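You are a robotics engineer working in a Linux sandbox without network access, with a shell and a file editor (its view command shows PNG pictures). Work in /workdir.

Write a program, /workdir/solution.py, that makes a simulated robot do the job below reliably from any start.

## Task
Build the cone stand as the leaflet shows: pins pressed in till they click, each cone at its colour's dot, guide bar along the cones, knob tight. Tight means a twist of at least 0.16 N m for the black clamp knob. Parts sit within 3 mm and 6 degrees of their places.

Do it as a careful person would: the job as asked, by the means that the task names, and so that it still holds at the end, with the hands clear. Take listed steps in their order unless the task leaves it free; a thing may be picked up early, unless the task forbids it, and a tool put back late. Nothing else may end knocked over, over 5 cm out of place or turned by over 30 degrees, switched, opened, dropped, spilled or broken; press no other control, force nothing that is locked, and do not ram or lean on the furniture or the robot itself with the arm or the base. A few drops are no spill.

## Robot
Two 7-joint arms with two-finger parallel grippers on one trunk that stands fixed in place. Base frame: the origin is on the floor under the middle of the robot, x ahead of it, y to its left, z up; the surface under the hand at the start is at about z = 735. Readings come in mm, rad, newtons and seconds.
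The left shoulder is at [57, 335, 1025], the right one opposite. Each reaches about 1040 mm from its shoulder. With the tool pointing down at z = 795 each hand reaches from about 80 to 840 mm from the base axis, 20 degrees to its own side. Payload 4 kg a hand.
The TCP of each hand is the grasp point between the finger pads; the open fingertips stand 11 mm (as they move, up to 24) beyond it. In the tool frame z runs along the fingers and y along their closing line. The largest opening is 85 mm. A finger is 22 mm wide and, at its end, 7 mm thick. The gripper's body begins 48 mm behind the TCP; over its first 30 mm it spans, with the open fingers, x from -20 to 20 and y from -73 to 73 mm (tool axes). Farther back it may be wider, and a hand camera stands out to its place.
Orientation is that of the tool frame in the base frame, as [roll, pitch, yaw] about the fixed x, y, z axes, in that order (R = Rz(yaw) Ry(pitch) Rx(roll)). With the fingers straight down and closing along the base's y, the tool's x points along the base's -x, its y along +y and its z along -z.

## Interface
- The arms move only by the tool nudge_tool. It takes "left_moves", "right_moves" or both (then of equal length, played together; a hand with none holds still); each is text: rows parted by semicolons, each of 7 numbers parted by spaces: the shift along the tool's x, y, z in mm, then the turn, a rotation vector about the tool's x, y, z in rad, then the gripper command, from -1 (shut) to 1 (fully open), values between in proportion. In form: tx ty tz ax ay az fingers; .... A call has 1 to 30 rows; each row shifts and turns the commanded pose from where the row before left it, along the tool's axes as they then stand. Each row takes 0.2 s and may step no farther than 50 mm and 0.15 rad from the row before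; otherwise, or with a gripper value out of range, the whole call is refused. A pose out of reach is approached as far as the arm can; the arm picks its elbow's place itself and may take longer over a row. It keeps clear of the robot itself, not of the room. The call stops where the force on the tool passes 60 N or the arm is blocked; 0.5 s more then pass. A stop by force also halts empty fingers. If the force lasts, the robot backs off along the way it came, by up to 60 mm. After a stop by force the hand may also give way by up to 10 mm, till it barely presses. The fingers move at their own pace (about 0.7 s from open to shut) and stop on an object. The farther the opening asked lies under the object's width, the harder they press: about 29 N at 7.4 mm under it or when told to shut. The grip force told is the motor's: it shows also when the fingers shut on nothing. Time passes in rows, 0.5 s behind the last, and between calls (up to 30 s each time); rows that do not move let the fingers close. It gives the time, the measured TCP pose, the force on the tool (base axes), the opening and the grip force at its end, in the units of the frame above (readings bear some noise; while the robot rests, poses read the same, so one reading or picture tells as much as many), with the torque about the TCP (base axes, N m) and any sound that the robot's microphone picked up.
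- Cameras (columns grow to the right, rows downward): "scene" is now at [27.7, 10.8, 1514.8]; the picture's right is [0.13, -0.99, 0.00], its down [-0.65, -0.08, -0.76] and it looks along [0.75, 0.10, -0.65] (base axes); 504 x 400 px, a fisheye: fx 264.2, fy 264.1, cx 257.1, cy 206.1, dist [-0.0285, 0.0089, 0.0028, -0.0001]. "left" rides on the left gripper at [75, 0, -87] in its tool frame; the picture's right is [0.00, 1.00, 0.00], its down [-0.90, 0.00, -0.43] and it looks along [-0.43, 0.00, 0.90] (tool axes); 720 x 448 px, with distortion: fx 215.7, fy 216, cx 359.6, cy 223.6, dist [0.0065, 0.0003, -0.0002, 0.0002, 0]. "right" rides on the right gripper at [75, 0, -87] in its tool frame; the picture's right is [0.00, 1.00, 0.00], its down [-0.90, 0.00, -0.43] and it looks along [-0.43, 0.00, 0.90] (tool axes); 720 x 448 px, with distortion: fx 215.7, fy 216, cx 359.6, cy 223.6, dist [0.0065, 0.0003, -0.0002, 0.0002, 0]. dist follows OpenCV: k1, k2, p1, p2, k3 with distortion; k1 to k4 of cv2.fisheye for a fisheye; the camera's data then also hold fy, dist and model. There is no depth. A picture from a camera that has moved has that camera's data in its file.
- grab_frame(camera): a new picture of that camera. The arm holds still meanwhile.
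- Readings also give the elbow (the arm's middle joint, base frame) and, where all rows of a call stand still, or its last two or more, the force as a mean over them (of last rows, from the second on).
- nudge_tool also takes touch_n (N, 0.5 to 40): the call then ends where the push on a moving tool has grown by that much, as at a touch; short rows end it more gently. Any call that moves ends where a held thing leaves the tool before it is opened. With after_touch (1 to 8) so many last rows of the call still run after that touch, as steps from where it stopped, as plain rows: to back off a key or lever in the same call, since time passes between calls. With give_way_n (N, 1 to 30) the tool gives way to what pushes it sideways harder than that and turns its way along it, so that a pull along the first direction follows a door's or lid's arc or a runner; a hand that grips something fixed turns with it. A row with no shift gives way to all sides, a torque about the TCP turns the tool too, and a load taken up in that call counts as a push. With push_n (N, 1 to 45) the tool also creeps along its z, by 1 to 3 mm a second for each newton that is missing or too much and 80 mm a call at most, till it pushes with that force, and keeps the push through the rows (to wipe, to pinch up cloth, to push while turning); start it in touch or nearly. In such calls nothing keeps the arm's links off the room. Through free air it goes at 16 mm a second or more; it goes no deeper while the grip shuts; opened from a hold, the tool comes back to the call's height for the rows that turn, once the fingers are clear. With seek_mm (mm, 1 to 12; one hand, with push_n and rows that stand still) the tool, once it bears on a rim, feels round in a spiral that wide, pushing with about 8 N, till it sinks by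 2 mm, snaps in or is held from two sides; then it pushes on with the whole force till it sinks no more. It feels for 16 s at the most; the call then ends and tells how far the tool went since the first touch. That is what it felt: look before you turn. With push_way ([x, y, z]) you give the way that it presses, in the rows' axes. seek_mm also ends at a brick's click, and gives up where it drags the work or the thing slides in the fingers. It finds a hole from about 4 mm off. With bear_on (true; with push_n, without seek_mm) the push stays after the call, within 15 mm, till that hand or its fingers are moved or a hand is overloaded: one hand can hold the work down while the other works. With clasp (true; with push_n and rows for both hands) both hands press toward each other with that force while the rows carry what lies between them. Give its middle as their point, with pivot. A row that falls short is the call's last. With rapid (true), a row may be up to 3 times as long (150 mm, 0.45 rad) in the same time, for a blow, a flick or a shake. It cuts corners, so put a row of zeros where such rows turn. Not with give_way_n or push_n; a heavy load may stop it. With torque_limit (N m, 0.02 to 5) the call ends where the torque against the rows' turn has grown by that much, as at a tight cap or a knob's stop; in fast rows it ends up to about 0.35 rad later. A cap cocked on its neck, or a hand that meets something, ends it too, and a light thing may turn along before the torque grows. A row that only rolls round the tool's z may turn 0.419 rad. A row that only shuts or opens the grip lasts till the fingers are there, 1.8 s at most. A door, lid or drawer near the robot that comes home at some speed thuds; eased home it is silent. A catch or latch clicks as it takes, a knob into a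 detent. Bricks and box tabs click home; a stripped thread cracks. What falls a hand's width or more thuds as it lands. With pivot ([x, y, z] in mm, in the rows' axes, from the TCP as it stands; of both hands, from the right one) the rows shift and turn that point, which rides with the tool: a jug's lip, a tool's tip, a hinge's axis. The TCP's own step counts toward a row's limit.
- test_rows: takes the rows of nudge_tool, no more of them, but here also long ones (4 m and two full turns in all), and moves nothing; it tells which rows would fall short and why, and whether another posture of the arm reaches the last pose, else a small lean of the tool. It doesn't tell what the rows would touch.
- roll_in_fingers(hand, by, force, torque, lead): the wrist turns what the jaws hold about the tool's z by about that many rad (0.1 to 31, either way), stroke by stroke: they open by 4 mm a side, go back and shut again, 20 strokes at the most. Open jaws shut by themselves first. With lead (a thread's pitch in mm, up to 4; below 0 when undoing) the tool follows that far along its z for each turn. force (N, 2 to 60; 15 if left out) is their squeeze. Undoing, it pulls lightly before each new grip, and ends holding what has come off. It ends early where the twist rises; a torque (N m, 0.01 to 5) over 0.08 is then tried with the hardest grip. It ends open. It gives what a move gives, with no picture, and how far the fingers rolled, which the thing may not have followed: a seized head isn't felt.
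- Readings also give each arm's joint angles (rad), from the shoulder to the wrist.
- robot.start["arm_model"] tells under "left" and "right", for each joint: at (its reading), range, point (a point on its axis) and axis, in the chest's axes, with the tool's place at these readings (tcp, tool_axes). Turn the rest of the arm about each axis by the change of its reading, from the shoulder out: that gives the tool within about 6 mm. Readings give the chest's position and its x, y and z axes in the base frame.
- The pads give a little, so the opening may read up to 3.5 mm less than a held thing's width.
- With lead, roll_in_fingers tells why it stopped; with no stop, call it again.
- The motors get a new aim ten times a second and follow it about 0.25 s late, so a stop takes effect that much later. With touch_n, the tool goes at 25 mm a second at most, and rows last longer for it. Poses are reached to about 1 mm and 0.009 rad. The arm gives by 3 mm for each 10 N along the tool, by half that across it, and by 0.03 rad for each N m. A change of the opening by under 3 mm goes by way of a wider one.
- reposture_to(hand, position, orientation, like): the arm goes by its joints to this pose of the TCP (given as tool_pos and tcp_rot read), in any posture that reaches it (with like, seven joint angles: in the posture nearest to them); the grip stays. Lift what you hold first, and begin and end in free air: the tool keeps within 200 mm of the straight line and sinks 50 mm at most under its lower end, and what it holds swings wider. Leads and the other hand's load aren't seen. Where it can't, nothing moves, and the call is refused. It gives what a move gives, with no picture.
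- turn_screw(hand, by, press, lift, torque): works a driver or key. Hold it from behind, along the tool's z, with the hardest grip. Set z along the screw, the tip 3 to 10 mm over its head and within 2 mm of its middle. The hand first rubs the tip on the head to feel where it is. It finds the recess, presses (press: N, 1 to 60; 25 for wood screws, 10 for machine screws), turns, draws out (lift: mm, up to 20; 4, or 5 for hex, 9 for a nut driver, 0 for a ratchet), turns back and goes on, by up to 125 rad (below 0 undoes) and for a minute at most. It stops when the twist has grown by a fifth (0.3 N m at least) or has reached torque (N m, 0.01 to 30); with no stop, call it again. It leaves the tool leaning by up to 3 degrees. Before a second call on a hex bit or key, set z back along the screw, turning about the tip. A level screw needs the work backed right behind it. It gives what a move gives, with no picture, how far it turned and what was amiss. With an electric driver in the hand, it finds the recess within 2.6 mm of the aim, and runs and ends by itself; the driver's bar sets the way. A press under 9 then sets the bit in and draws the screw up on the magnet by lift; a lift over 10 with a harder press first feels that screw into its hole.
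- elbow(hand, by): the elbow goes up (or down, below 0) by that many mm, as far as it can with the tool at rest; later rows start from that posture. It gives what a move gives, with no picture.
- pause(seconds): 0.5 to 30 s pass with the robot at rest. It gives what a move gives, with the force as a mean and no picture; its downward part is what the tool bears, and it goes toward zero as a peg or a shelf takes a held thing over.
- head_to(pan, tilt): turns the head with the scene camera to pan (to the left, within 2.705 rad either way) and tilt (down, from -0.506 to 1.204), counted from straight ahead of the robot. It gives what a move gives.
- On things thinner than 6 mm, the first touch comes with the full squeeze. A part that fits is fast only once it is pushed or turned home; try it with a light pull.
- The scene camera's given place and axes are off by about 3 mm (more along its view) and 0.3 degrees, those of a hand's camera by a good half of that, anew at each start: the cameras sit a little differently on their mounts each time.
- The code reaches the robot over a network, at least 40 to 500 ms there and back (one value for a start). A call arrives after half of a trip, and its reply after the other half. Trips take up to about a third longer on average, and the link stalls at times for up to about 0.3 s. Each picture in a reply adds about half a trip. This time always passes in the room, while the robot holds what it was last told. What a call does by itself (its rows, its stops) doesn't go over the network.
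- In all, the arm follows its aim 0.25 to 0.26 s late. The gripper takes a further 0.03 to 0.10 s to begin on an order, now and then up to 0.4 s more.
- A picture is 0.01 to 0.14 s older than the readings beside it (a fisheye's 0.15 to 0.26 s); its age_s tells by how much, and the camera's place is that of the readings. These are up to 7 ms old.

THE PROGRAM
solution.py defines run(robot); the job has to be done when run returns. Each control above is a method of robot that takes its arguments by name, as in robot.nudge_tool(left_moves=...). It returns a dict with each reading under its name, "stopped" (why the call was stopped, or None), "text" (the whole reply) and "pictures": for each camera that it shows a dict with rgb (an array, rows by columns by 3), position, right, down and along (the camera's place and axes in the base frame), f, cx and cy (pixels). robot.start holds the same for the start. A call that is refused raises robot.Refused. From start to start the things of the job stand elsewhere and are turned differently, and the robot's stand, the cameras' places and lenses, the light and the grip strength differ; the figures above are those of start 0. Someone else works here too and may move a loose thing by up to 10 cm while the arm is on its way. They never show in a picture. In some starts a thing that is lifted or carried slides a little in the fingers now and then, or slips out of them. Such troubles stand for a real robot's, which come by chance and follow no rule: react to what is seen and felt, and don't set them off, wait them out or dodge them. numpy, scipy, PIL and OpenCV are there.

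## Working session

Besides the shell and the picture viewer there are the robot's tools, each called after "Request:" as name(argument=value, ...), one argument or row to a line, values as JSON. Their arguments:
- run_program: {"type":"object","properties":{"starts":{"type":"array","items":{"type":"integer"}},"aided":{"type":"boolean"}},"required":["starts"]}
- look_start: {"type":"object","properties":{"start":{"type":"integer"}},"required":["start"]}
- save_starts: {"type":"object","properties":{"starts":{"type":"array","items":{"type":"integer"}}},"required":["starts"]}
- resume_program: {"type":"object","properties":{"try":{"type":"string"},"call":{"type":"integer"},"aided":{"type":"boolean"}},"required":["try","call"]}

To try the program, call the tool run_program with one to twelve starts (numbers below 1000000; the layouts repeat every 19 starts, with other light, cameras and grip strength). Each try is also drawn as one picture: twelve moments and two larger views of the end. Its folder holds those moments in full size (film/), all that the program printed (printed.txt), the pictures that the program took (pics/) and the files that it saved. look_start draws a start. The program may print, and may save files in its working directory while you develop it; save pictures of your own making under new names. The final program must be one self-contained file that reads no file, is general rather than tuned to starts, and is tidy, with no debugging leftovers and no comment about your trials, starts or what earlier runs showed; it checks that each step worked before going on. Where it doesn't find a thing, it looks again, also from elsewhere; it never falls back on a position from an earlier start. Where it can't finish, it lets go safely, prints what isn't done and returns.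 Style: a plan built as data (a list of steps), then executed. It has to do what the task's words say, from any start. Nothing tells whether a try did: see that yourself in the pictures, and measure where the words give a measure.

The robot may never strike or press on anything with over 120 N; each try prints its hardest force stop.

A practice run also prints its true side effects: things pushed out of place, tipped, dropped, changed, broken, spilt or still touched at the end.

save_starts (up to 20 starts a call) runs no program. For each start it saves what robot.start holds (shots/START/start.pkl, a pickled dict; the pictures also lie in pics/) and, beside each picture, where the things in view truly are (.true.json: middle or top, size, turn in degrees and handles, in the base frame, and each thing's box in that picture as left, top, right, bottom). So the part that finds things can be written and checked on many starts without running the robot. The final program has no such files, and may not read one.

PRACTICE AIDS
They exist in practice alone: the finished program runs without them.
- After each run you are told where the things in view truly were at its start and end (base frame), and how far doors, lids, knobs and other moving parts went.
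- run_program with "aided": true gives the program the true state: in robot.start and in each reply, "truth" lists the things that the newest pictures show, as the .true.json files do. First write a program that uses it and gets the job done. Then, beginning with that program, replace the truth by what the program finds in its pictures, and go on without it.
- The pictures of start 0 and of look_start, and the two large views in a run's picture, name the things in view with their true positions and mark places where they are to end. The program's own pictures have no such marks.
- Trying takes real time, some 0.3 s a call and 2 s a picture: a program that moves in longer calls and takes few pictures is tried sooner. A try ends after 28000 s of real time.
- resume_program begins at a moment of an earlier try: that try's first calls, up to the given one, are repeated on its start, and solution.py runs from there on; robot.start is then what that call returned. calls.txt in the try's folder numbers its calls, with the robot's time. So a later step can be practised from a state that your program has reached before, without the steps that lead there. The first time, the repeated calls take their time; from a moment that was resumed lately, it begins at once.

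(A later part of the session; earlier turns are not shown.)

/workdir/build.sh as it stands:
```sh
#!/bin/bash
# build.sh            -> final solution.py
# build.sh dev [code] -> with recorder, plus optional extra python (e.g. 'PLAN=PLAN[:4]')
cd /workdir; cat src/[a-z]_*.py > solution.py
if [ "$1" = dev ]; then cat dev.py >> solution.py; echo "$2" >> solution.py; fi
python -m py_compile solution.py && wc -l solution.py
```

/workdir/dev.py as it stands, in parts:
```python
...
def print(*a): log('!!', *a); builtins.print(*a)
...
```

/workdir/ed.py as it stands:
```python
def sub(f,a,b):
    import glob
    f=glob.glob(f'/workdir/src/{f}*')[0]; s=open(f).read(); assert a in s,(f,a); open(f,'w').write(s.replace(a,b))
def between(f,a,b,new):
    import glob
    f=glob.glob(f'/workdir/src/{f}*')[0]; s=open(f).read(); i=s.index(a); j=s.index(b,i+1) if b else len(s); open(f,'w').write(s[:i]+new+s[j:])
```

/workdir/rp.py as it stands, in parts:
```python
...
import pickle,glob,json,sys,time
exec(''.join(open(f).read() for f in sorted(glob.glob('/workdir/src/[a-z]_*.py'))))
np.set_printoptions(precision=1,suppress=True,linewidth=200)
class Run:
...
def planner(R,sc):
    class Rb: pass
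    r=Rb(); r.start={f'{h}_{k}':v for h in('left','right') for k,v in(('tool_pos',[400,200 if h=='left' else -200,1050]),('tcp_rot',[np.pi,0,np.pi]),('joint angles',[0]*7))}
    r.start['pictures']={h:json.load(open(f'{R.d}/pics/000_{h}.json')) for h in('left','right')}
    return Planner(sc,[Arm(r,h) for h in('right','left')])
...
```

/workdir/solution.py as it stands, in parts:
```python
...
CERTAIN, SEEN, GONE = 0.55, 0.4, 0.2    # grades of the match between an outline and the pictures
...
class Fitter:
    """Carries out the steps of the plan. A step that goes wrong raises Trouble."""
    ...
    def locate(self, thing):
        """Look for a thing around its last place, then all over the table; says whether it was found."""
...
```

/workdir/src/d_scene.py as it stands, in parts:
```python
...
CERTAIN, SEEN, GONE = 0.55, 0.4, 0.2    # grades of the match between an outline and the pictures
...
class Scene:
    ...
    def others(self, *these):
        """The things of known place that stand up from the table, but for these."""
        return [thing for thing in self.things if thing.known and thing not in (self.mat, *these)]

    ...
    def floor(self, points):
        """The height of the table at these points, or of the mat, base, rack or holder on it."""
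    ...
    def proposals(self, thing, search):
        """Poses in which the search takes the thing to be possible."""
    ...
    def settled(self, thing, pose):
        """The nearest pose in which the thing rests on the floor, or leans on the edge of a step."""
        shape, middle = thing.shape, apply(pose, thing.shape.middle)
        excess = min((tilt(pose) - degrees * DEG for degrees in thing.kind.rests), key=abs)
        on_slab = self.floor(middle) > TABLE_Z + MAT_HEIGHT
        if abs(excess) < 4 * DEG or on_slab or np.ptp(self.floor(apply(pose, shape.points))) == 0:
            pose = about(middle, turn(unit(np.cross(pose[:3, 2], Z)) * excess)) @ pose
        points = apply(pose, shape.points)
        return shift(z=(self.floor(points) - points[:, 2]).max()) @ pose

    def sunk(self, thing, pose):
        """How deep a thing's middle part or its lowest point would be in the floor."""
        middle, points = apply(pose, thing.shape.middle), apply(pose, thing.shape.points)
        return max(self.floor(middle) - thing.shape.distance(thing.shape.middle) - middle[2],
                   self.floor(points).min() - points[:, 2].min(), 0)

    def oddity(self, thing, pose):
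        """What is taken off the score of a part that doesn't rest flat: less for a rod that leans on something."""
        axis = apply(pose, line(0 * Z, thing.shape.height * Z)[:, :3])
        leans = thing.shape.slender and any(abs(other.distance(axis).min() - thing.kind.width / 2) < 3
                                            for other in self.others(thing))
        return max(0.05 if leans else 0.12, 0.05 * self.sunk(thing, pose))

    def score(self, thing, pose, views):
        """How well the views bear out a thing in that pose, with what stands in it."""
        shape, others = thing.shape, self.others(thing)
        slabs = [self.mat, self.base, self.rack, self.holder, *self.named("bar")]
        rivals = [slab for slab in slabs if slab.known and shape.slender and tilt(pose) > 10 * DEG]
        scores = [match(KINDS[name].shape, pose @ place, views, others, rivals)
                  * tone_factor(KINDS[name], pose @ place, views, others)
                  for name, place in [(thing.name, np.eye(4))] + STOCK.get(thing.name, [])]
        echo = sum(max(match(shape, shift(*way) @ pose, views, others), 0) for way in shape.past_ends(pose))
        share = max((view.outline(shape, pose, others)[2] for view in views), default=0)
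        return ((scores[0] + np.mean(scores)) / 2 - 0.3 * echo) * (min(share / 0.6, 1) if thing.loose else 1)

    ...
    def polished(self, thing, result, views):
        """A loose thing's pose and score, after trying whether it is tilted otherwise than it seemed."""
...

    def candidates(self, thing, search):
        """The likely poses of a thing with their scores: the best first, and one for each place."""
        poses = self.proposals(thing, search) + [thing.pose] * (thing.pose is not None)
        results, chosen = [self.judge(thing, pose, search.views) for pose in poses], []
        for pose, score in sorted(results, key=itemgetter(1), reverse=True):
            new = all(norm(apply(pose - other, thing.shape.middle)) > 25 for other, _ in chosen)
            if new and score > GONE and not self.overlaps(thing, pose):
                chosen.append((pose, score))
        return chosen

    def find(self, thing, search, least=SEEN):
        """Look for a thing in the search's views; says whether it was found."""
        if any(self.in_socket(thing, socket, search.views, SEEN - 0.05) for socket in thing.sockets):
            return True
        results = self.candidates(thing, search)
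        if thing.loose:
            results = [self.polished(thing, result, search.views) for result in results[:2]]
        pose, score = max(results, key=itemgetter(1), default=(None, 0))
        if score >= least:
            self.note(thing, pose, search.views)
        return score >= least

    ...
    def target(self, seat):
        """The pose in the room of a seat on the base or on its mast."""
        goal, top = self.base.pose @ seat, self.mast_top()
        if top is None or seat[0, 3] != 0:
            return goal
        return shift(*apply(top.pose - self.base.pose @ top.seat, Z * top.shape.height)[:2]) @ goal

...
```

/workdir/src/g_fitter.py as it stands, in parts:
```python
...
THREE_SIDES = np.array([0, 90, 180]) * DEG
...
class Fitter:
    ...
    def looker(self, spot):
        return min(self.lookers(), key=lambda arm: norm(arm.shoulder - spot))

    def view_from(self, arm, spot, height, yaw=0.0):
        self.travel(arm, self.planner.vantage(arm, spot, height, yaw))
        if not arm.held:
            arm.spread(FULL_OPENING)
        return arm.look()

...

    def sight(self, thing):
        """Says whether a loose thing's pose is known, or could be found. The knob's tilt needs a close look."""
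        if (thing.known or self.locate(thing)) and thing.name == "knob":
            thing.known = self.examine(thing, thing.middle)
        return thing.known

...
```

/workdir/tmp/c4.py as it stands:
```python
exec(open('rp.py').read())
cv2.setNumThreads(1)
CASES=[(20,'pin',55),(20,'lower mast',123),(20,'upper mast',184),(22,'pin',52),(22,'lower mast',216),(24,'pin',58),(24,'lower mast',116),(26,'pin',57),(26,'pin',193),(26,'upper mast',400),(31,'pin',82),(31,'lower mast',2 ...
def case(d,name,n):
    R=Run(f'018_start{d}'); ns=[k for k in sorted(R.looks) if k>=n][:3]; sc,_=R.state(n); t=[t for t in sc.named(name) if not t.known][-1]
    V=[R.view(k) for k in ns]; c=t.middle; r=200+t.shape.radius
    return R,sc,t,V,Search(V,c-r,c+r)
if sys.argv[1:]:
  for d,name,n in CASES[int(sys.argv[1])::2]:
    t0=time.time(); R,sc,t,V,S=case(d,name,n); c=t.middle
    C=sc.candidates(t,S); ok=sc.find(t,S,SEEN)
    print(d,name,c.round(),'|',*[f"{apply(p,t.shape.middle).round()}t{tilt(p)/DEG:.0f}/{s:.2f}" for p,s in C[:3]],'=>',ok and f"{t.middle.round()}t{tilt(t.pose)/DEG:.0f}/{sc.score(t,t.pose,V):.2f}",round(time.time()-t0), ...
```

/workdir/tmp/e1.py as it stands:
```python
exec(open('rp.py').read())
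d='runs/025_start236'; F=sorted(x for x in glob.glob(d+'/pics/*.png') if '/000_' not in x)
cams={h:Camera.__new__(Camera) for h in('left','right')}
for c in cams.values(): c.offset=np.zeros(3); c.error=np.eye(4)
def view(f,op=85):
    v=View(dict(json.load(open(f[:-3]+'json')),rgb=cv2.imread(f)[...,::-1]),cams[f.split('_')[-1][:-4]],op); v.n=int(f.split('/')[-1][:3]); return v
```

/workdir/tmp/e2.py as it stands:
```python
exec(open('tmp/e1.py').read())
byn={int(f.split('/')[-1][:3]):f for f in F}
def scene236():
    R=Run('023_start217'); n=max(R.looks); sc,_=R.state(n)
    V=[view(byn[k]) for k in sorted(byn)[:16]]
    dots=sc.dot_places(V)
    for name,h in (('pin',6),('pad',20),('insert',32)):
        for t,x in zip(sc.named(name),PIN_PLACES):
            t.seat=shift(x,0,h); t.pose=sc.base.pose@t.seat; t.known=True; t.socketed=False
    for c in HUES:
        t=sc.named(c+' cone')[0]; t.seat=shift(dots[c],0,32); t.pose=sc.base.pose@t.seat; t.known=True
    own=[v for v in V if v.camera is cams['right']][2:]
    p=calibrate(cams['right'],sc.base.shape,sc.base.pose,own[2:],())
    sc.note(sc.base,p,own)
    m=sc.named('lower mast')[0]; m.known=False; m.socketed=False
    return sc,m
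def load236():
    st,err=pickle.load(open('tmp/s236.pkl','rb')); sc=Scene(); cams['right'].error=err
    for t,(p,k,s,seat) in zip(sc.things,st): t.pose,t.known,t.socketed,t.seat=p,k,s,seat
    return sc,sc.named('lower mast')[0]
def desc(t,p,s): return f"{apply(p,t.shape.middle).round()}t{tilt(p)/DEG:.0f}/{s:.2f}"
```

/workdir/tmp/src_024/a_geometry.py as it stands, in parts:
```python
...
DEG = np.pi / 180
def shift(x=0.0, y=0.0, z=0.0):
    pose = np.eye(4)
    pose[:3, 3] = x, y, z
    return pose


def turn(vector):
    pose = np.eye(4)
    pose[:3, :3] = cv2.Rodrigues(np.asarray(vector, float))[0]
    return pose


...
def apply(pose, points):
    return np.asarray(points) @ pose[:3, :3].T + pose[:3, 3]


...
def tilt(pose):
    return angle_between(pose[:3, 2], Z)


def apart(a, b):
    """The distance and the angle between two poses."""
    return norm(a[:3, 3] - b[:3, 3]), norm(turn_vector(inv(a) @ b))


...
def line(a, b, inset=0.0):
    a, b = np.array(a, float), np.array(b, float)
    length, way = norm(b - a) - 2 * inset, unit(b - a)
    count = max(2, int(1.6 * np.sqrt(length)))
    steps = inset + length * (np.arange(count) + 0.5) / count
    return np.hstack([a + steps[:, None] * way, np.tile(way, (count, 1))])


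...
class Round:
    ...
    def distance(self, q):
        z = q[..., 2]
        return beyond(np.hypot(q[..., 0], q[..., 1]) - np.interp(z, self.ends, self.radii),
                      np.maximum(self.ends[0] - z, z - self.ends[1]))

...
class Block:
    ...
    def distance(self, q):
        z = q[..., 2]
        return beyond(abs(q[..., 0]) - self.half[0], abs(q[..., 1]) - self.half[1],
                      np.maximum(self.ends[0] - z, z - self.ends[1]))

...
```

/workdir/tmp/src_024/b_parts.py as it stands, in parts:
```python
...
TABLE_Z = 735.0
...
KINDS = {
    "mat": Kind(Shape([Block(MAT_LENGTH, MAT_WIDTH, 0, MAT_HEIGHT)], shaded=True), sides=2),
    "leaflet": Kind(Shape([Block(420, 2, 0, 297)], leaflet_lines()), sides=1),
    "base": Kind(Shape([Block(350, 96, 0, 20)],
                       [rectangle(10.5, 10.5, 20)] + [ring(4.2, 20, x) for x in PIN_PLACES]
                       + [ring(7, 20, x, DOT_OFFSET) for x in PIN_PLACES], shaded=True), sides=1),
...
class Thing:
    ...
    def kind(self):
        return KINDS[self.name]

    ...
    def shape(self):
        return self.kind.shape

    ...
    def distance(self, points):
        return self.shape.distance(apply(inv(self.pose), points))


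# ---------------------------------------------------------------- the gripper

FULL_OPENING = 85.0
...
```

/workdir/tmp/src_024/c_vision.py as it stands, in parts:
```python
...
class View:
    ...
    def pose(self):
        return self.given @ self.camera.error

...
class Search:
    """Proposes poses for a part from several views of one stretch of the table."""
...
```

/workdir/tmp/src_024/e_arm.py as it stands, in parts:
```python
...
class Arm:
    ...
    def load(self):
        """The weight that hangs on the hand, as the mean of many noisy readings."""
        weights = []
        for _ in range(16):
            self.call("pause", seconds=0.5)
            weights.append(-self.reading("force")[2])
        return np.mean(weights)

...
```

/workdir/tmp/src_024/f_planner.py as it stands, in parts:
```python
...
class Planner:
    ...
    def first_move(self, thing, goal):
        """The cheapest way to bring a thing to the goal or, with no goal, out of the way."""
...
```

View /workdir/tmp/o.png

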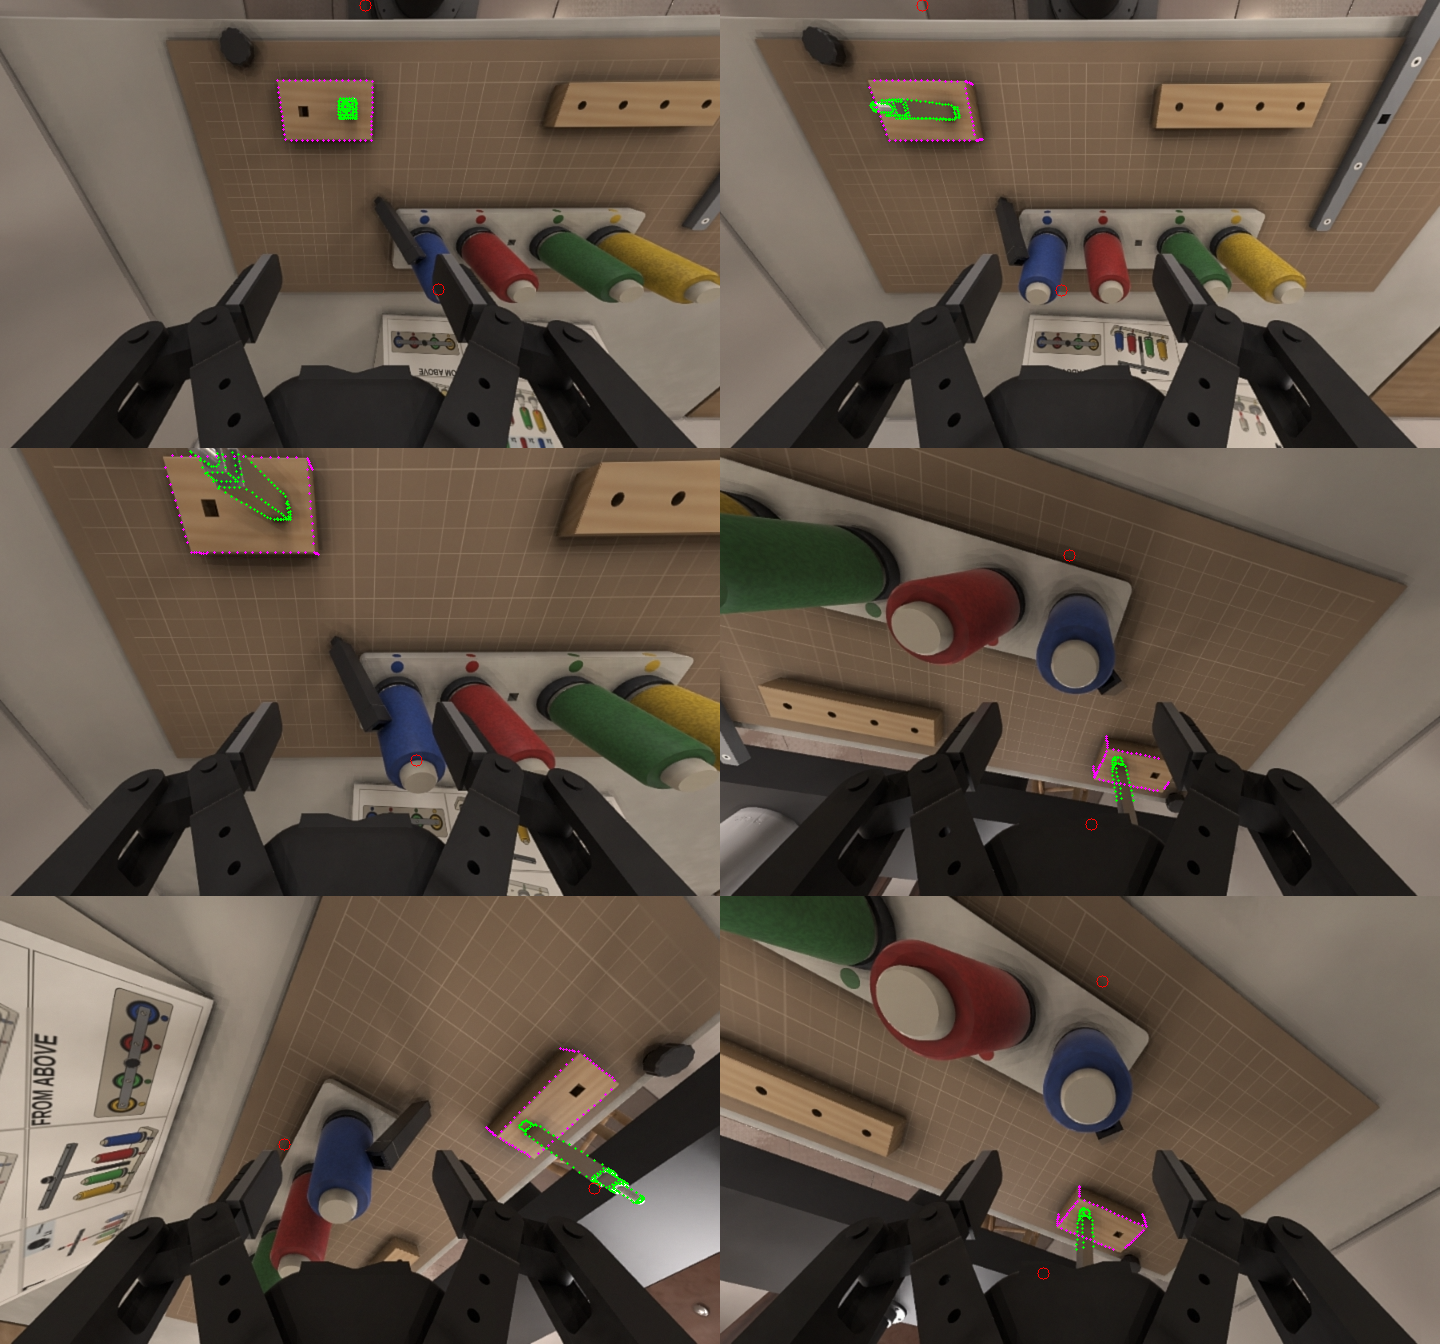

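```bash
cd /workdir; grep -n "sought\|examine(\|\.candidates(\|scene.find(\|Search(" src/*.py; cat src/e_arm.py | sed -n 150,270p; cat > tmp/e6.py <<'EOF'
exec(open('tmp/e2.py').read())
print([(k,byn[k][-9:-4],view(byn[k]).tool[:3,3].round().tolist()) for k in sorted(byn) if 620<k<760])
EOF
python - < tmp/e6.py
```

```text
src/b_parts.py:88:    sought: list = field(default_factory=list)   # spots where it was looked for in vain since then
src/d_scene.py:226:        results = self.candidates(thing, search)
src/e_arm.py:204:        thing.socketed, thing.views, thing.sought = False, [], []
src/g_fitter.py:99:                scene.find(thing, Search([view], thing.middle - 150, thing.middle + 150), CERTAIN)
src/g_fitter.py:125:            search = Search(views, *TABLE_AREA, 3)
src/g_fitter.py:126:            if self.scene.find(self.scene.base, search, CERTAIN) and self.scene.find(self.scene.mat, search):
src/g_fitter.py:143:        search = Search(views, *TABLE_AREA, 3)
src/g_fitter.py:145:            found = thing.known or scene.find(thing, search, CERTAIN if thing.loose else SEEN)
src/g_fitter.py:159:            if self.close_in(thing, Search(views, centre - reach, centre + reach), (SEEN + CERTAIN) / 2):
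src/g_fitter.py:162:        return self.close_in(thing, Search(views, *TABLE_AREA), SEEN)
src/g_fitter.py:166:        if self.scene.find(thing, search, CERTAIN if thing.loose else least):
src/g_fitter.py:168:        spots = [apply(pose, thing.shape.middle) for pose, _ in self.scene.candidates(thing, search) if thing.loose]
src/g_fitter.py:169:        for spot in sorted(spots, key=lambda spot: sum(norm(spot - other) < 30 for other in thing.sought))[:3]:
src/g_fitter.py:170:            if self.examine(thing, spot, max(least - 0.01 * len(thing.sought), (GONE + SEEN) / 2)):
src/g_fitter.py:172:            thing.sought.append(spot)
src/g_fitter.py:175:    def examine(self, thing, spot, least=SEEN):
src/g_fitter.py:181:        return bool(views) and self.scene.find(thing, Search(views, spot - 110, spot + 110), least)
src/g_fitter.py:186:            thing.known = self.examine(thing, thing.middle)
        text = "; ".join(" ".join(f"{value:.4f}" for value in (*row, fingers)) for row in rows)
        return self.call("nudge_tool", **{f"{self.side}_moves": text}, **options)

    def slide(self, *ways, step=4.0, touch=TOUCH):
        """Move along straight lines, till the push grows by `touch`; says whether it did."""
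        rows = []
        for way in ways:
            count = int(np.clip(np.ceil(norm(way) / step), 1, 26))
            rows += [[*(way @ self.aim[:3, :3] / count), 0, 0, 0]] * count
        stopped = self.rows(rows, touch_n=touch)
        self.arrived(shift(*sum(ways)) @ self.aim, stopped)
        return bool(stopped)

    def follow(self, poses):
        """Move gently through these poses; gives why it stopped early, or None."""
        steps = [inv(a) @ b for a, b in pairwise([self.aim, *poses])]
        rows, stopped = [[*step[:3, 3], *turn_vector(step)] for step in steps], None
        for first in range(0, len(rows), 30):
            stopped = stopped or self.rows(rows[first:first + 30], touch_n=STUCK)
        return stopped

    def jump(self, goal):
        """Move through free air: in one go or, where the robot finds no way, in small steps."""
        joints = self.posture(goal)
        small = (np.inf, 26 * DEG) if self.strayed() else (12, 6 * DEG)
        if joints is None or alike(self.aim, goal, *small):
            joints = self.reading("joint angles")
        try:
            stopped = self.call("reposture_to", hand=self.side, position=goal[:3, 3].tolist(),
                                orientation=Rotation.from_matrix(goal[:3, :3]).as_euler("xyz").tolist(),
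                                like=[float(angle) for angle in joints])
        except Trouble:
            stopped = self.follow(self.path(self.aim, goal))
        self.arrived(goal, stopped)
        if stopped:
            raise Trouble(f"the {self.side} hand was stopped: {stopped}")

    def spread(self, opening):
        """Open or shut the fingers."""
        if opening != self.opening:
            self.opening = opening
            self.rows(np.zeros((2, 6)))

    def take(self, thing):
        """Shut the fingers on a thing; they centre it and square it up."""
        kind, opening, seen = thing.kind, self.opening, inv(self.pose) @ thing.pose
        self.spread(0)
        if not self.gripping() or abs(self.reading("width") - kind.width) > 3 + 0.08 * kind.width:
            self.spread(opening)
            thing.known = False
            raise Trouble(f"the fingers didn't get hold of the {thing.name}")
        x, _, z = apply(seen, Z * kind.hold)
        self.grip = shift(x, 0, z) @ turn(Y * np.arctan2(seen[0, 2], seen[2, 2])) @ shift(z=-kind.hold)
        self.held, self.width, self.doubt = thing, self.reading("width"), 0.0
        thing.socketed, thing.views, thing.sought = False, [], []

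    def check_grip(self, view):
        """See how the held part lies in the fingers."""
        pose = held_pose(self.held, view)
        self.doubt += apart(pose, self.held.pose)[0]
        if self.doubt < MOST_DOUBT:
            self.held.pose, self.grip = pose, inv(view.tool) @ pose

    def load(self):
        """The weight that hangs on the hand, as the mean of many noisy readings."""
        weights = []
        for _ in range(16):
            self.call("pause", seconds=0.5)
            weights.append(-self.reading("force")[2])
        return np.mean(weights)

    def thread_took(self):
        """Try a light pull: a thread that has taken lifts its stud along, which is then set down again."""
        took = self.slide(5 * Z) or self.load() > STUD_LOAD
        if took:
            self.slide(-15 * Z)
        return took

    def ease_off(self):
        if norm(self.reading("force")) > 3:
            self.jump(shift(z=0.2) @ self.pose)

    def release(self, opening):
        self.ease_off()
        thing, self.held = self.held, None
        thing.pose = self.pose @ self.grip
        self.spread(opening)

    def back_off(self):
        """Go straight back to the free air from which the hand came down; a part that is stuck stays."""
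        if self.retreat is not None and self.slide((self.retreat - self.aim)[:3, 3], step=5, touch=STUCK):
            if self.held:
                self.release(self.held.kind.width + PLAY)
            self.slide((self.retreat - self.aim)[:3, 3], step=5, touch=2 * STUCK)
            self.retreat = None
            raise Trouble(f"something held the {self.side} hand back")
        self.retreat = None

    def set_down(self):
        """Lower the held part straight down till it touches something, and leave it there."""
        self.retreat = self.aim
        self.slide(Z * (TABLE_Z - self.aim[2, 3]))
        self.release(self.held.kind.width + PLAY)
        self.back_off()

    def screw(self, twist):
        """Roll what lies between the fingers till it takes that twist; says whether it did."""
        stopped = None
        for _ in range(6):
            stopped = stopped or self.call("roll_in_fingers", hand=self.side, by=31, force=15, torque=twist, lead=1)
        self.aim, self.opening = self.pose, self.reading("width")
        return "torque asked for" in (stopped or "")

    def look(self):
        picture = self.robot.grab_frame(camera=self.side)["pictures"][self.side]
        view = View(picture, self.camera, min(self.reading("width"), FULL_OPENING))
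        if self.held:
            self.held.pose = view.tool @ self.grip
        return view


[(626, 'right', [593.0, -83.0, 904.0]), (629, 'right', [544.0, -161.0, 955.0]), (631, 'right', [644.0, -91.0, 955.0]), (633, 'right', [544.0, -21.0, 955.0]), (635, 'right', [484.0, -126.0, 919.0]), (637, 'right', [520.0, -90.0, 919.0]), (639, 'right', [555.0, -125.0, 919.0]), (643, 'right', [471.0, -138.0, 882.0]), (647, 'right', [506.0, -103.0, 882.0]), (651, 'right', [541.0, -138.0, 882.0]), (656, '_left', [593.0, -85.0, 903.0]), (660, 'right', [546.0, -149.0, 955.0]), (662, 'right', [646.0, -79.0, 955.0]), (664, 'right', [546.0, -10.0, 956.0]), (667, 'right', [450.0, -69.0, 889.0]), (669, 'right', [485.0, -34.0, 890.0]), (673, 'right', [520.0, -69.0, 890.0]), (677, 'right', [507.0, -137.0, 875.0]), (680, 'right', [541.0, -102.0, 925.0]), (683, 'right', [577.0, -137.0, 874.0]), (687, 'right', [485.0, -124.0, 916.0]), (689, 'right', [521.0, -89.0, 916.0]), (691, 'right', [556.0, -125.0, 916.0]), (693, 'right', [426.0, -94.0, 1001.0]), (695, 'right', [556.0, -74.0, 1000.0]), (697, 'right', [565.0, -344.0, 1001.0]), (699, 'right', [596.0, -462.0, 1001.0]), (701, 'right', [455.0, -462.0, 1000.0]), (703, 'right', [426.0, -334.0, 1000.0]), (708, '_left', [425.0, 165.0, 1000.0]), (710, '_left', [555.0, 146.0, 1000.0]), (712, '_left', [565.0, 415.0, 1000.0]), (714, '_left', [595.0, 535.0, 1000.0]), (716, '_left', [455.0, 535.0, 1000.0]), (718, '_left', [425.0, 405.0, 1000.0]), (723, 'right', [242.0, -52.0, 898.0]), (725, 'right', [277.0, -18.0, 899.0]), (727, 'right', [313.0, -53.0, 899.0]), (733, '_left', [521.0, 748.0, 847.0]), (737, '_left', [556.0, 713.0, 847.0]), (741, '_left', [591.0, 748.0, 847.0]), (744, '_left', [622.0, 744.0, 806.0]), (749, '_left', [537.0, 682.0, 955.0]),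 (751, '_left', [611.0, 733.0, 955.0]), (753, '_left', [536.0, 820.0, 955.0]), (757, '_left', [356.0, 741.0, 848.0])]
```

```bash
cd /workdir; grep -n "slender" src/*.py; sed -n '/^class Shape/,$p' src/a_geometry.py; python - <<'EOF'
exec(open('rp.py').read())
print({k:(v.shape.slender,round(v.shape.radius)) for k,v in KINDS.items()})
EOF
```

```text
src/a_geometry.py:171:        self.slender = self.height > 5 * np.ptp(self.points[:, 0])
src/d_scene.py:116:            lies += [(mat_top + 4, degrees) for degrees in LEANS if kind.shape.slender]
src/d_scene.py:144:        leans = thing.shape.slender and any(abs(other.distance(axis).min() - thing.kind.width / 2) < 3
src/d_scene.py:152:        rivals = [slab for slab in slabs if slab.known and shape.slender and tilt(pose) > 10 * DEG]
class Shape:
    """Solids stacked on one axis, with the holes and prints that show on them.

    A rim at a height in `soft` is rounded and shows only against the background.
    A `shaded` foot gives no sharp line at all.
    """

    SIGHT = np.array([-2, 0.8, 1.6, 3, 5, 8, 12, 17, 23, 30, 40, 52, 66, 82, 100])

    def __init__(self, solids, marks=(), soft=(), shaded=False):
        self.solids, self.soft = solids, soft
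        rims = np.unique(np.vstack([solid.edges for solid in solids]), axis=0)
        self.points = rims[:, :3]
        self.edges = np.vstack([rims[rims[:, 2] > 0] if shaded else rims, *marks])
        self.height = self.points[:, 2].max()
        self.middle = Z * self.height / 2
        self.radius = norm(self.points - self.middle, axis=1).max()
        self.slender = self.height > 5 * np.ptp(self.points[:, 0])

    def distance(self, q):
        return np.min([solid.distance(q) for solid in self.solids], axis=0)

    def past_ends(self, pose):
        """The shifts that put a lying part past each of its ends, where a long edge would look the same."""
        way = (self.height + 5) * pose[:3, 2] * (1, 1, 0)
        return [way, -way] if tilt(pose) > 50 * DEG else []

    def outline(self, pose, eye):
        """Points and directions of the lines that an eye sees of the shape."""
        eye = apply(inv(pose), eye)
        end_on = abs((unit(eye - self.edges[:, :3]) * self.edges[:, 3:]).sum(axis=1)) > 0.85
        rims = self.edges[~end_on] if isinstance(self.solids[0], Round) else self.edges
        edges = np.vstack([rims] + [flank for solid in self.solids for flank in solid.flanks(eye)])
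        rays = edges[:, None, :3] + unit(eye - edges[:, None, :3]) * self.SIGHT[:, None]
        gaps = self.distance(rays)
        edges = edges[(gaps[:, 1:] > -0.12).all(axis=1) & ((gaps[:, 0] > 0) | ~np.isin(edges[:, 2], self.soft))]
        return apply(pose, edges[:, :3]), edges[:, 3:] @ pose[:3, :3].T


{'mat': (np.False_, 479), 'leaflet': (np.False_, 257), 'base': (np.False_, 182), 'rack': (np.False_, 95), 'holder': (np.False_, 61), 'pin': (np.True_, 37), 'pin by its ends': (np.False_, 38), 'pad': (np.False_, 28), 'insert': (np.False_, 24), 'lower mast': (np.True_, 55), 'upper mast': (np.True_, 56), 'bar': (np.False_, 150), 'knob': (np.False_, 17), 'red cone': (np.False_, 53), 'yellow cone': (np.False_, 53), 'green cone': (np.False_, 53), 'blue cone': (np.False_, 53)}
```

```bash
cd /workdir; python - <<'EOF'
from ed import *
sub('d_',"""        if abs(excess) < 4 * DEG or on_slab or np.ptp(self.floor(apply(pose, shape.points))) == 0:
""","""        level = np.ptp(self.floor(apply(pose, shape.points))) == 0
        if abs(excess) < 4 * DEG or on_slab or level or shape.steep(pose):
""")
between('d_',"    def oddity(","    def score(",'''    def oddity(self, thing, pose):
        """What is taken off the score of a part that doesn't rest flat. A rod needs something to lean on."""
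        axis = apply(pose, line(0 * Z, thing.shape.height * Z)[:, :3])
        gaps = np.array([other.distance(axis).min() for other in self.others(thing)]) - thing.kind.width / 2
        leans = thing.shape.slender and any(abs(gaps) < 3)
        topples = thing.shape.steep(pose) and all(gaps > 12)
        return max(0.05 if leans else 0.4 if topples else 0.12, 0.05 * self.sunk(thing, pose))

''')
sub('d_',"""        rivals = [slab for slab in slabs if slab.known and shape.slender and tilt(pose) > 10 * DEG]
""","""        socketed = tilt(pose) < 10 * DEG and any(apart(pose, socket)[0] < 10 for socket in thing.sockets)
        rivals = [slab for slab in slabs if slab.known and shape.slender and not socketed]
""")
sub('a_',"""    def past_ends(self, pose):""",'''    def steep(self, pose):
        """Whether this is a rod that is nearer to standing than to lying."""
        return self.slender and abs(pose[2, 2]) > 0.7

    def past_ends(self, pose):''')
sub('d_',"""    def candidates(self, thing, search):""","""    def candidates(self, thing, search, guess=None):""")
sub('d_',"""        poses = self.proposals(thing, search) + [thing.pose] * (thing.pose is not None)
""","""        poses = self.proposals(thing, search) + [pose for pose in (thing.pose, guess) if pose is not None]
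""")
sub('d_',"def find(self, thing, search, least=SEEN):","def find(self, thing, search, least=SEEN, guess=None):")
sub('d_',"results = self.candidates(thing, search)\n","results = self.candidates(thing, search, guess)\n")
between('g_',"        spots = [apply(pose, thing.shape.middle) for pose, _ in","    def sight(",'''        guesses = [pose for pose, _ in self.scene.candidates(thing, search) if thing.loose]
        for guess in sorted(guesses, key=thing.times_sought)[:3]:
            if self.examine(thing, guess, max(least - 0.01 * len(thing.sought), (GONE + SEEN) / 2)):
                thing.sought = [guess]    # should this prove wrong, the next search is strict again
                return True
            thing.sought.append(guess)
        return False

    def examine(self, thing, guess, least=SEEN):
        """Look for a thing at a guessed pose, slantwise from three sides; says whether it is there."""
        spot = apply(guess, thing.shape.middle)
        arm, height, views = self.looker(spot), spot[2] - TABLE_Z + 48 + min(thing.shape.radius, 60), []
        for yaw in arm.sign * THREE_SIDES:
            with suppress(Trouble):
                views.append(self.view_from(arm, spot - 35 * turn(Z * yaw)[:3, 0], height, yaw))
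        return bool(views) and self.scene.find(thing, Search(views, spot - 110, spot + 110), least, guess)

''')
sub('g_',"self.examine(thing, thing.middle)","self.examine(thing, thing.pose)")
sub('b_',"# spots where it was looked for in vain since then","# poses at which it was looked for since then")
sub('b_',"""        return self.shape.distance(apply(inv(self.pose), points))
""",'''        return self.shape.distance(apply(inv(self.pose), points))

    def times_sought(self, pose):
        return sum(norm(apply(pose - other, self.shape.middle)) < 30 for other in self.sought)
''')
EOF
diff -r src tmp/src_024 | head -150
cat > tmp/e4.py <<'EOF'
exec(open('tmp/e2.py').read())
cv2.setNumThreads(1)
sc,m=load236()
spot=np.array([500,-141,788.]); guess=None
for ns,r in ((((466,468,470),254),((473,477,481),110),((643,647,651),110)),(((520,522,524),254),((527,531,535),110),((612,616,620),110)))[int(sys.argv[1])]:
    V=[view(byn[k]) for k in ns]; t0=time.time()
    S=Search(V,spot-r,spot+r)
    C=sc.candidates(m,S,guess); print(ns,[desc(m,*c) for c in C[:4]],round(time.time()-t0))
    if guess is None: guess=C[0][0]
    Pd=[sc.polished(m,c,V) for c in C[:2]]; print('   ',[desc(m,*c) for c in Pd],round(time.time()-t0),flush=True)
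pickle.dump(guess,open('tmp/g236.pkl','wb'))
EOF
python - 0 < tmp/e4.py > tmp/o0.txt & python - 1 < tmp/e4.py > tmp/o1.txt; wait; cat tmp/o0.txt tmp/o1.txt
```

```text
diff -r src/a_geometry.py tmp/src_024/a_geometry.py
176,179d175
<     def steep(self, pose):
<         """Whether this is a rod that is nearer to standing than to lying."""
<         return self.slender and abs(pose[2, 2]) > 0.7
< 
diff -r src/b_parts.py tmp/src_024/b_parts.py
88c88
<     sought: list = field(default_factory=list)   # poses at which it was looked for since then
---
>     sought: list = field(default_factory=list)   # spots where it was looked for in vain since then
108,110d107
< 
<     def times_sought(self, pose):
<         return sum(norm(apply(pose - other, self.shape.middle)) < 30 for other in self.sought)
diff -r src/d_scene.py tmp/src_024/d_scene.py
7d6
< LEANS = (20, 37, 56, 75, 105, 124, 143, 160)    # tilts, in degrees, of a rod that has fallen against something
116c115
<             lies += [(mat_top + 4, degrees) for degrees in LEANS if kind.shape.slender]
---
>             lies += [(mat_top + 4, degrees) for degrees in (56, 75, 105, 124) if kind.shape.slender]
130,131c129
<         level = np.ptp(self.floor(apply(pose, shape.points))) == 0
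<         if abs(excess) < 4 * DEG or on_slab or level or shape.steep(pose):
---
>         if abs(excess) < 4 * DEG or on_slab or np.ptp(self.floor(apply(pose, shape.points))) == 0:
143c141
<         """What is taken off the score of a part that doesn't rest flat. A rod needs something to lean on."""
---
>         """What is taken off the score of a part that doesn't rest flat: less for a rod that leans on something."""
145,148c143,145
<         gaps = np.array([other.distance(axis).min() for other in self.others(thing)]) - thing.kind.width / 2
<         leans = thing.shape.slender and any(abs(gaps) < 3)
<         topples = thing.shape.steep(pose) and all(gaps > 12)
<         return max(0.05 if leans else 0.4 if topples else 0.12, 0.05 * self.sunk(thing, pose))
---
>         leans = thing.shape.slender and any(abs(other.distance(axis).min() - thing.kind.width / 2) < 3
>                                             for other in self.others(thing))
>         return max(0.05 if leans else 0.12, 0.05 * self.sunk(thing, pose))
154,155c151
<         socketed = tilt(pose) < 10 * DEG and any(apart(pose, socket)[0] < 10 for socket in thing.sockets)
<         rivals = [slab for slab in slabs if slab.known and shape.slender and not socketed]
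---
>         rivals = [slab for slab in slabs if slab.known and shape.slender and tilt(pose) > 10 * DEG]
215c211
<     def candidates(self, thing, search, guess=None):
---
>     def candidates(self, thing, search):
217c213
<         poses = self.proposals(thing, search) + [pose for pose in (thing.pose, guess) if pose is not None]
---
>         poses = self.proposals(thing, search) + [thing.pose] * (thing.pose is not None)
225c221
<     def find(self, thing, search, least=SEEN, guess=None):
---
>     def find(self, thing, search, least=SEEN):
229c225
<         results = self.candidates(thing, search, guess)
---
>         results = self.candidates(thing, search)
diff -r src/g_fitter.py tmp/src_024/g_fitter.py
168,171c168,170
<         guesses = [pose for pose, _ in self.scene.candidates(thing, search) if thing.loose]
<         for guess in sorted(guesses, key=thing.times_sought)[:3]:
<             if self.examine(thing, guess, max(least - 0.01 * len(thing.sought), (GONE + SEEN) / 2)):
<                 thing.sought = [guess]    # should this prove wrong, the next search is strict again
---
>         spots = [apply(pose, thing.shape.middle) for pose, _ in self.scene.candidates(thing, search) if thing.loose]
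>         for spot in sorted(spots, key=lambda spot: sum(norm(spot - other) < 30 for other in thing.sought))[:3]:
>             if self.examine(thing, spot, max(least - 0.01 * len(thing.sought), (GONE + SEEN) / 2)):
173c172
<             thing.sought.append(guess)
---
>             thing.sought.append(spot)
176,178c175,176
<     def examine(self, thing, guess, least=SEEN):
<         """Look for a thing at a guessed pose, slantwise from three sides; says whether it is there."""
<         spot = apply(guess, thing.shape.middle)
---
>     def examine(self, thing, spot, least=SEEN):
>         """Look for a thing at a spot, slantwise from three sides; says whether it is there."""
183c181
<         return bool(views) and self.scene.find(thing, Search(views, spot - 110, spot + 110), least, guess)
---
>         return bool(views) and self.scene.find(thing, Search(views, spot - 110, spot + 110), least)
188c186
<             thing.known = self.examine(thing, thing.pose)
---
>             thing.known = self.examine(thing, thing.middle)
(466, 468, 470) ['[ 500. -140.  788.]t35/0.53', '[ 287. -182.  799.]t18/0.28', '[ 519. -140.  770.]t90/0.23'] 29
    ['[ 501. -140.  788.]t35/0.53', '[ 283. -151.  777.]t121/0.48'] 40
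(473, 477, 481) ['[ 501. -140.  788.]t35/0.54', '[ 405. -203.  765.]t75/0.23'] 32
    ['[ 501. -140.  788.]t35/0.54', '[ 405. -203.  765.]t75/0.23'] 48
(643, 647, 651) ['[ 501. -140.  788.]t35/0.56', '[ 417. -193.  751.]t90/0.22', '[ 540. -150.  789.]t122/0.21'] 34
    ['[ 501. -140.  788.]t35/0.56', '[ 417. -193.  751.]t90/0.22'] 47
(520, 522, 524) ['[ 501. -140.  788.]t35/0.52', '[ 287. -183.  798.]t18/0.28', '[ 519. -140.  770.]t90/0.21'] 30
    ['[ 501. -140.  788.]t35/0.52', '[ 283. -151.  778.]t121/0.52'] 41
(527, 531, 535) ['[ 501. -140.  788.]t35/0.53', '[ 416. -192.  751.]t90/0.23'] 34
    ['[ 501. -140.  788.]t35/0.53', '[ 416. -192.  751.]t90/0.23'] 50
(612, 616, 620) ['[ 501. -140.  788.]t35/0.56'] 34
    ['[ 501. -140.  788.]t35/0.56'] 38
```

```bash
cd /workdir; ls runs | head -40 | tr '\n' ' '; df -h . | tail -1; cat > tmp/e7.py <<'EOF'
exec(open('tmp/e2.py').read())
sc,m=load236()
m.pose=pickle.load(open('tmp/g236.pkl','rb')); m.known=True
P=planner(Run('023_start217'),sc); t0=time.time()
goal=sc.target(shift(0,0,7))
mv=P.first_move(m,goal)
print(mv.cost, mv.grasp and (mv.grasp.arm.side,mv.grasp.pose,mv.grasp.opening,mv.grasp.cost), mv.stage, time.time()-t0)
EOF
python - < tmp/e7.py
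(timeout 520 python - 0 < tmp/c4.py > tmp/o0.txt 2>&1 & timeout 520 python - 1 < tmp/c4.py > tmp/o1.txt 2>&1; wait); cat tmp/o0.txt tmp/o1.txt
```

```text
002_start1 003_start0 004_start0 005_start0 006_start0 007_start0 008_start0 009_start20 009_start22 009_start23 009_start24 009_start26 009_start27 009_start31 009_start35 010_start20 010_start22 010_start24 010_start31 011_start0 011_start24 011_start31 011_start35 012_start24 012_start31 013_start38 013_start42 013_start43 013_start45 014_start41 014_start49 014_start50 014_start51 014_start54 014_start57 014_start62 015_start58 015_start59 015_start63 015_start65 /dev/vda        252G  6.1G   76G   8% /
17.84516905588243 ('right', array([[  -0.6,   -0.8,   -0.1,  497.1],
       [  -0.8,    0.6,    0.1, -144.9],
       [  -0. ,    0.1,   -1. ,  791.8],
       [   0. ,    0. ,    0. ,    1. ]]), 32.0, np.float64(6.5774202027161035)) [[   1.     0.     0.   495.2]
 [   0.     1.     0.  -342.7]
 [   0.     0.     1.   741. ]
 [   0.     0.     0.     1. ]] 3.663651943206787
20 pin [462. -89. 841.] | [411. -63. 747.]t90/0.68 [523. -12. 747.]t90/0.36 [ 454. -314.  747.]t90/0.32 => [411. -63. 747.]t90/0.70 58
20 upper mast [ 587. -207.  921.] | [ 389. -418.  750.]t90/0.38 [ 390. -355.  755.]t103/0.34 [ 587. -207.  797.]t0/0.33 => [ 387. -355.  750.]t90/0.41 77
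22 lower mast [ 412. -231.  919.] | [ 414. -231.  795.]t0/0.62 [ 211. -167.  789.]t0/0.48 [ 431. -107.  750.]t90/0.34 => [ 414. -231.  795.]t0/0.62 54
24 lower mast [394. -54. 919.] | [395. -54. 795.]t0/0.73 => [395. -54. 795.]t0/0.73 58
26 pin [409.  79. 902.] | [382.  58. 768.]t96/0.63 [407.  40. 778.]t0/0.52 [420. 138. 747.]t90/0.41 => [382.  58. 768.]t96/0.68 45
31 pin [407. -34. 903.] | [439. -34. 765.]t125/0.76 [ 474. -156.  747.]t90/0.34 [ 470. -120.  747.]t90/0.30 => [439. -34. 765.]t125/0.76 46
31 upper mast [ 460. -234.  921.] | [ 459. -233.  797.]t0/0.35 [ 335. -316.  797.]t0/0.32 [ 335. -264.  797.]t0/0.29 => False 76
35 lower mast [ 525. -179.  919.] | [ 526. -179.  795.]t0/0.42 [ 313. -149.  789.]t0/0.21 => [ 526. -179.  795.]t0/0.42 59
20 lower mast [ 460. -407.  920.] | [ 460. -407.  817.]t0/0.77 [ 224. -199.  779.]t56/0.28 [ 620. -281.  771.]t90/0.21 => [ 460. -407.  817.]t0/0.77 68
22 pin [360.   9. 840.] | [358.   9. 798.]t0/0.50 [327. 127. 757.]t108/0.38 [416.  94. 763.]t117/0.31 => [358.   9. 798.]t0/0.50 59
24 pin [264. 111. 902.] | [178.  74. 747.]t90/0.57 [ 169. -103.  741.]t90/0.39 [169. 231. 743.]t90/0.38 => [178.  74. 745.]t95/0.61 54
26 pin [407.  40. 902.] | [407.  40. 778.]t0/0.50 [421. 138. 747.]t90/0.40 [420. -53. 747.]t90/0.38 => [407.  40. 778.]t0/0.50 47
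26 upper mast [ 366. -200.  881.] | [ 367. -139.  765.]t99/0.62 [ 170. -369.  743.]t90/0.46 [173.  15. 755.]t106/0.32 => [ 367. -139.  765.]t99/0.62 73
31 lower mast [ 455. -277.  919.] | [ 508. -226.  750.]t90/0.32 [ 251. -207.  789.]t0/0.23 [ 489. -249.  767.]t107/0.22 => [ 250. -204.  789.]t0/0.39 56
35 pin [520. -86. 902.] | [542. -49. 777.]t109/0.47 [342.  96. 777.]t120/0.32 [533.  29. 747.]t90/0.31 => [542. -48. 767.]t90/0.52 46
38 lower mast [ 567. -225.  919.] | [ 626. -226.  770.]t90/0.42 [ 375. -104.  767.]t108/0.32 [373. -90. 795.]t0/0.27 => [ 626. -226.  770.]t90/0.45 67
```

```bash
cd /workdir; sed 's#/workdir/src/#/workdir/tmp/src_024/#' rp.py > tmp/rp_old.py; sed -e "s#open('rp.py')#open('tmp/rp_old.py')#" -e "s#^def case#CASES=[(20,'upper mast',184),(31,'upper mast',397),(35,'lower mast',183),(31,'lower mast',225),(22,'pin',52),(38,'lower mast',93)]\ndef case#" tmp/c4.py > tmp/c4o.py
(timeout 400 python - 0 < tmp/c4o.py > tmp/o0.txt 2>&1 & timeout 400 python - 1 < tmp/c4o.py > tmp/o1.txt 2>&1; wait); cat tmp/o0.txt tmp/o1.txt
```

```text
20 upper mast [ 587. -207.  921.] | [ 587. -207.  797.]t0/0.44 [ 389. -418.  750.]t90/0.38 [ 390. -355.  755.]t103/0.34 => [ 587. -207.  797.]t0/0.44 57
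35 lower mast [ 525. -179.  919.] | [ 526. -179.  795.]t0/0.61 => [ 526. -179.  795.]t0/0.61 47
22 pin [360.   9. 840.] | [358.   9. 798.]t0/0.53 [327. 127. 757.]t108/0.38 [416.  94. 763.]t117/0.31 => [358.   9. 798.]t0/0.53 44
31 upper mast [ 460. -234.  921.] | [ 459. -233.  797.]t0/0.38 [ 267. -151.  791.]t0/0.24 [ 335. -403.  748.]t90/0.23 => False 62
31 lower mast [ 455. -277.  919.] | [ 508. -226.  750.]t90/0.32 [ 264. -201.  789.]t0/0.23 [ 489. -249.  767.]t107/0.22 => [ 250. -204.  789.]t0/0.38 54
38 lower mast [ 567. -225.  919.] | [ 626. -226.  770.]t90/0.42 [ 375. -104.  767.]t108/0.32 [373. -73. 760.]t77/0.22 => [ 626. -226.  770.]t90/0.45 55
```

```bash
cd /workdir; python - <<'EOF'
from ed import *
sub('d_',"""        socketed = tilt(pose) < 10 * DEG and any(apart(pose, socket)[0] < 10 for socket in thing.sockets)
        rivals = [slab for slab in slabs if slab.known and shape.slender and not socketed]
""","""        rivals = [slab for slab in slabs if slab.known and shape.slender and tilt(pose) > 10 * DEG]
""")
EOF
sed -e "s#^def case#CASES=[(35,'lower mast',183),0,(20,'upper mast',184)]\ndef case#" tmp/c4.py > tmp/c4n.py
(python - 0 < tmp/c4n.py > tmp/o0.txt 2>&1 & python - 1 < tmp/e4.py > tmp/o1.txt 2>&1; wait); cat tmp/o0.txt tmp/o1.txt
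cat > tmp/e8.py <<'EOF'
exec(open('tmp/e2.py').read())
sc,m=load236()
f=Fitter.__new__(Fitter); f.scene=sc; P=planner(Run('023_start217'),sc); f.arms=P.arms; f.planner=P
seq=iter((466,468,470,473,477,481))
f.view_from=lambda *a,**k: view(byn[next(seq)])
m.pose=shift(499,-119,860); CERTAIN=0.6
print(f.locate(m), m.middle, tilt(m.pose)/DEG, len(m.sought), m.times_sought(m.pose))
EOF
python - < tmp/e8.py; ./build.sh; awk 'length>120' solution.py | wc -l; python -m pyflakes solution.py 2>&1 | head
```

```text
35 lower mast [ 525. -179.  919.] | [ 526. -179.  795.]t0/0.61 [ 313. -149.  789.]t0/0.21 => [ 526. -179.  795.]t0/0.61 60
20 upper mast [ 587. -207.  921.] | [ 587. -207.  797.]t0/0.44 [ 389. -418.  750.]t90/0.38 [ 390. -355.  755.]t103/0.34 => [ 587. -207.  797.]t0/0.44 74
(520, 522, 524) ['[ 501. -140.  788.]t35/0.52', '[ 287. -183.  798.]t18/0.28', '[ 491. -141.  816.]t5/0.23', '[ 519. -140.  770.]t90/0.21'] 32
    ['[ 501. -140.  788.]t35/0.52', '[ 283. -151.  778.]t121/0.52'] 43
(527, 531, 535) ['[ 501. -140.  788.]t35/0.53', '[596. -54. 802.]t0/0.32', '[ 416. -192.  751.]t90/0.23'] 32
    ['[ 501. -140.  788.]t35/0.53', '[596. -54. 802.]t0/0.32'] 46
(612, 616, 620) ['[ 501. -140.  788.]t35/0.56', '[593. -75. 815.]t5/0.43'] 32
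    ['[ 501. -140.  788.]t35/0.56', '[593. -75. 815.]t5/0.43'] 42
True [ 500.7 -140.2  788.1] 35.074703976194755 1 1
2042 solution.py
0
python3.13: No module named pyflakes
```

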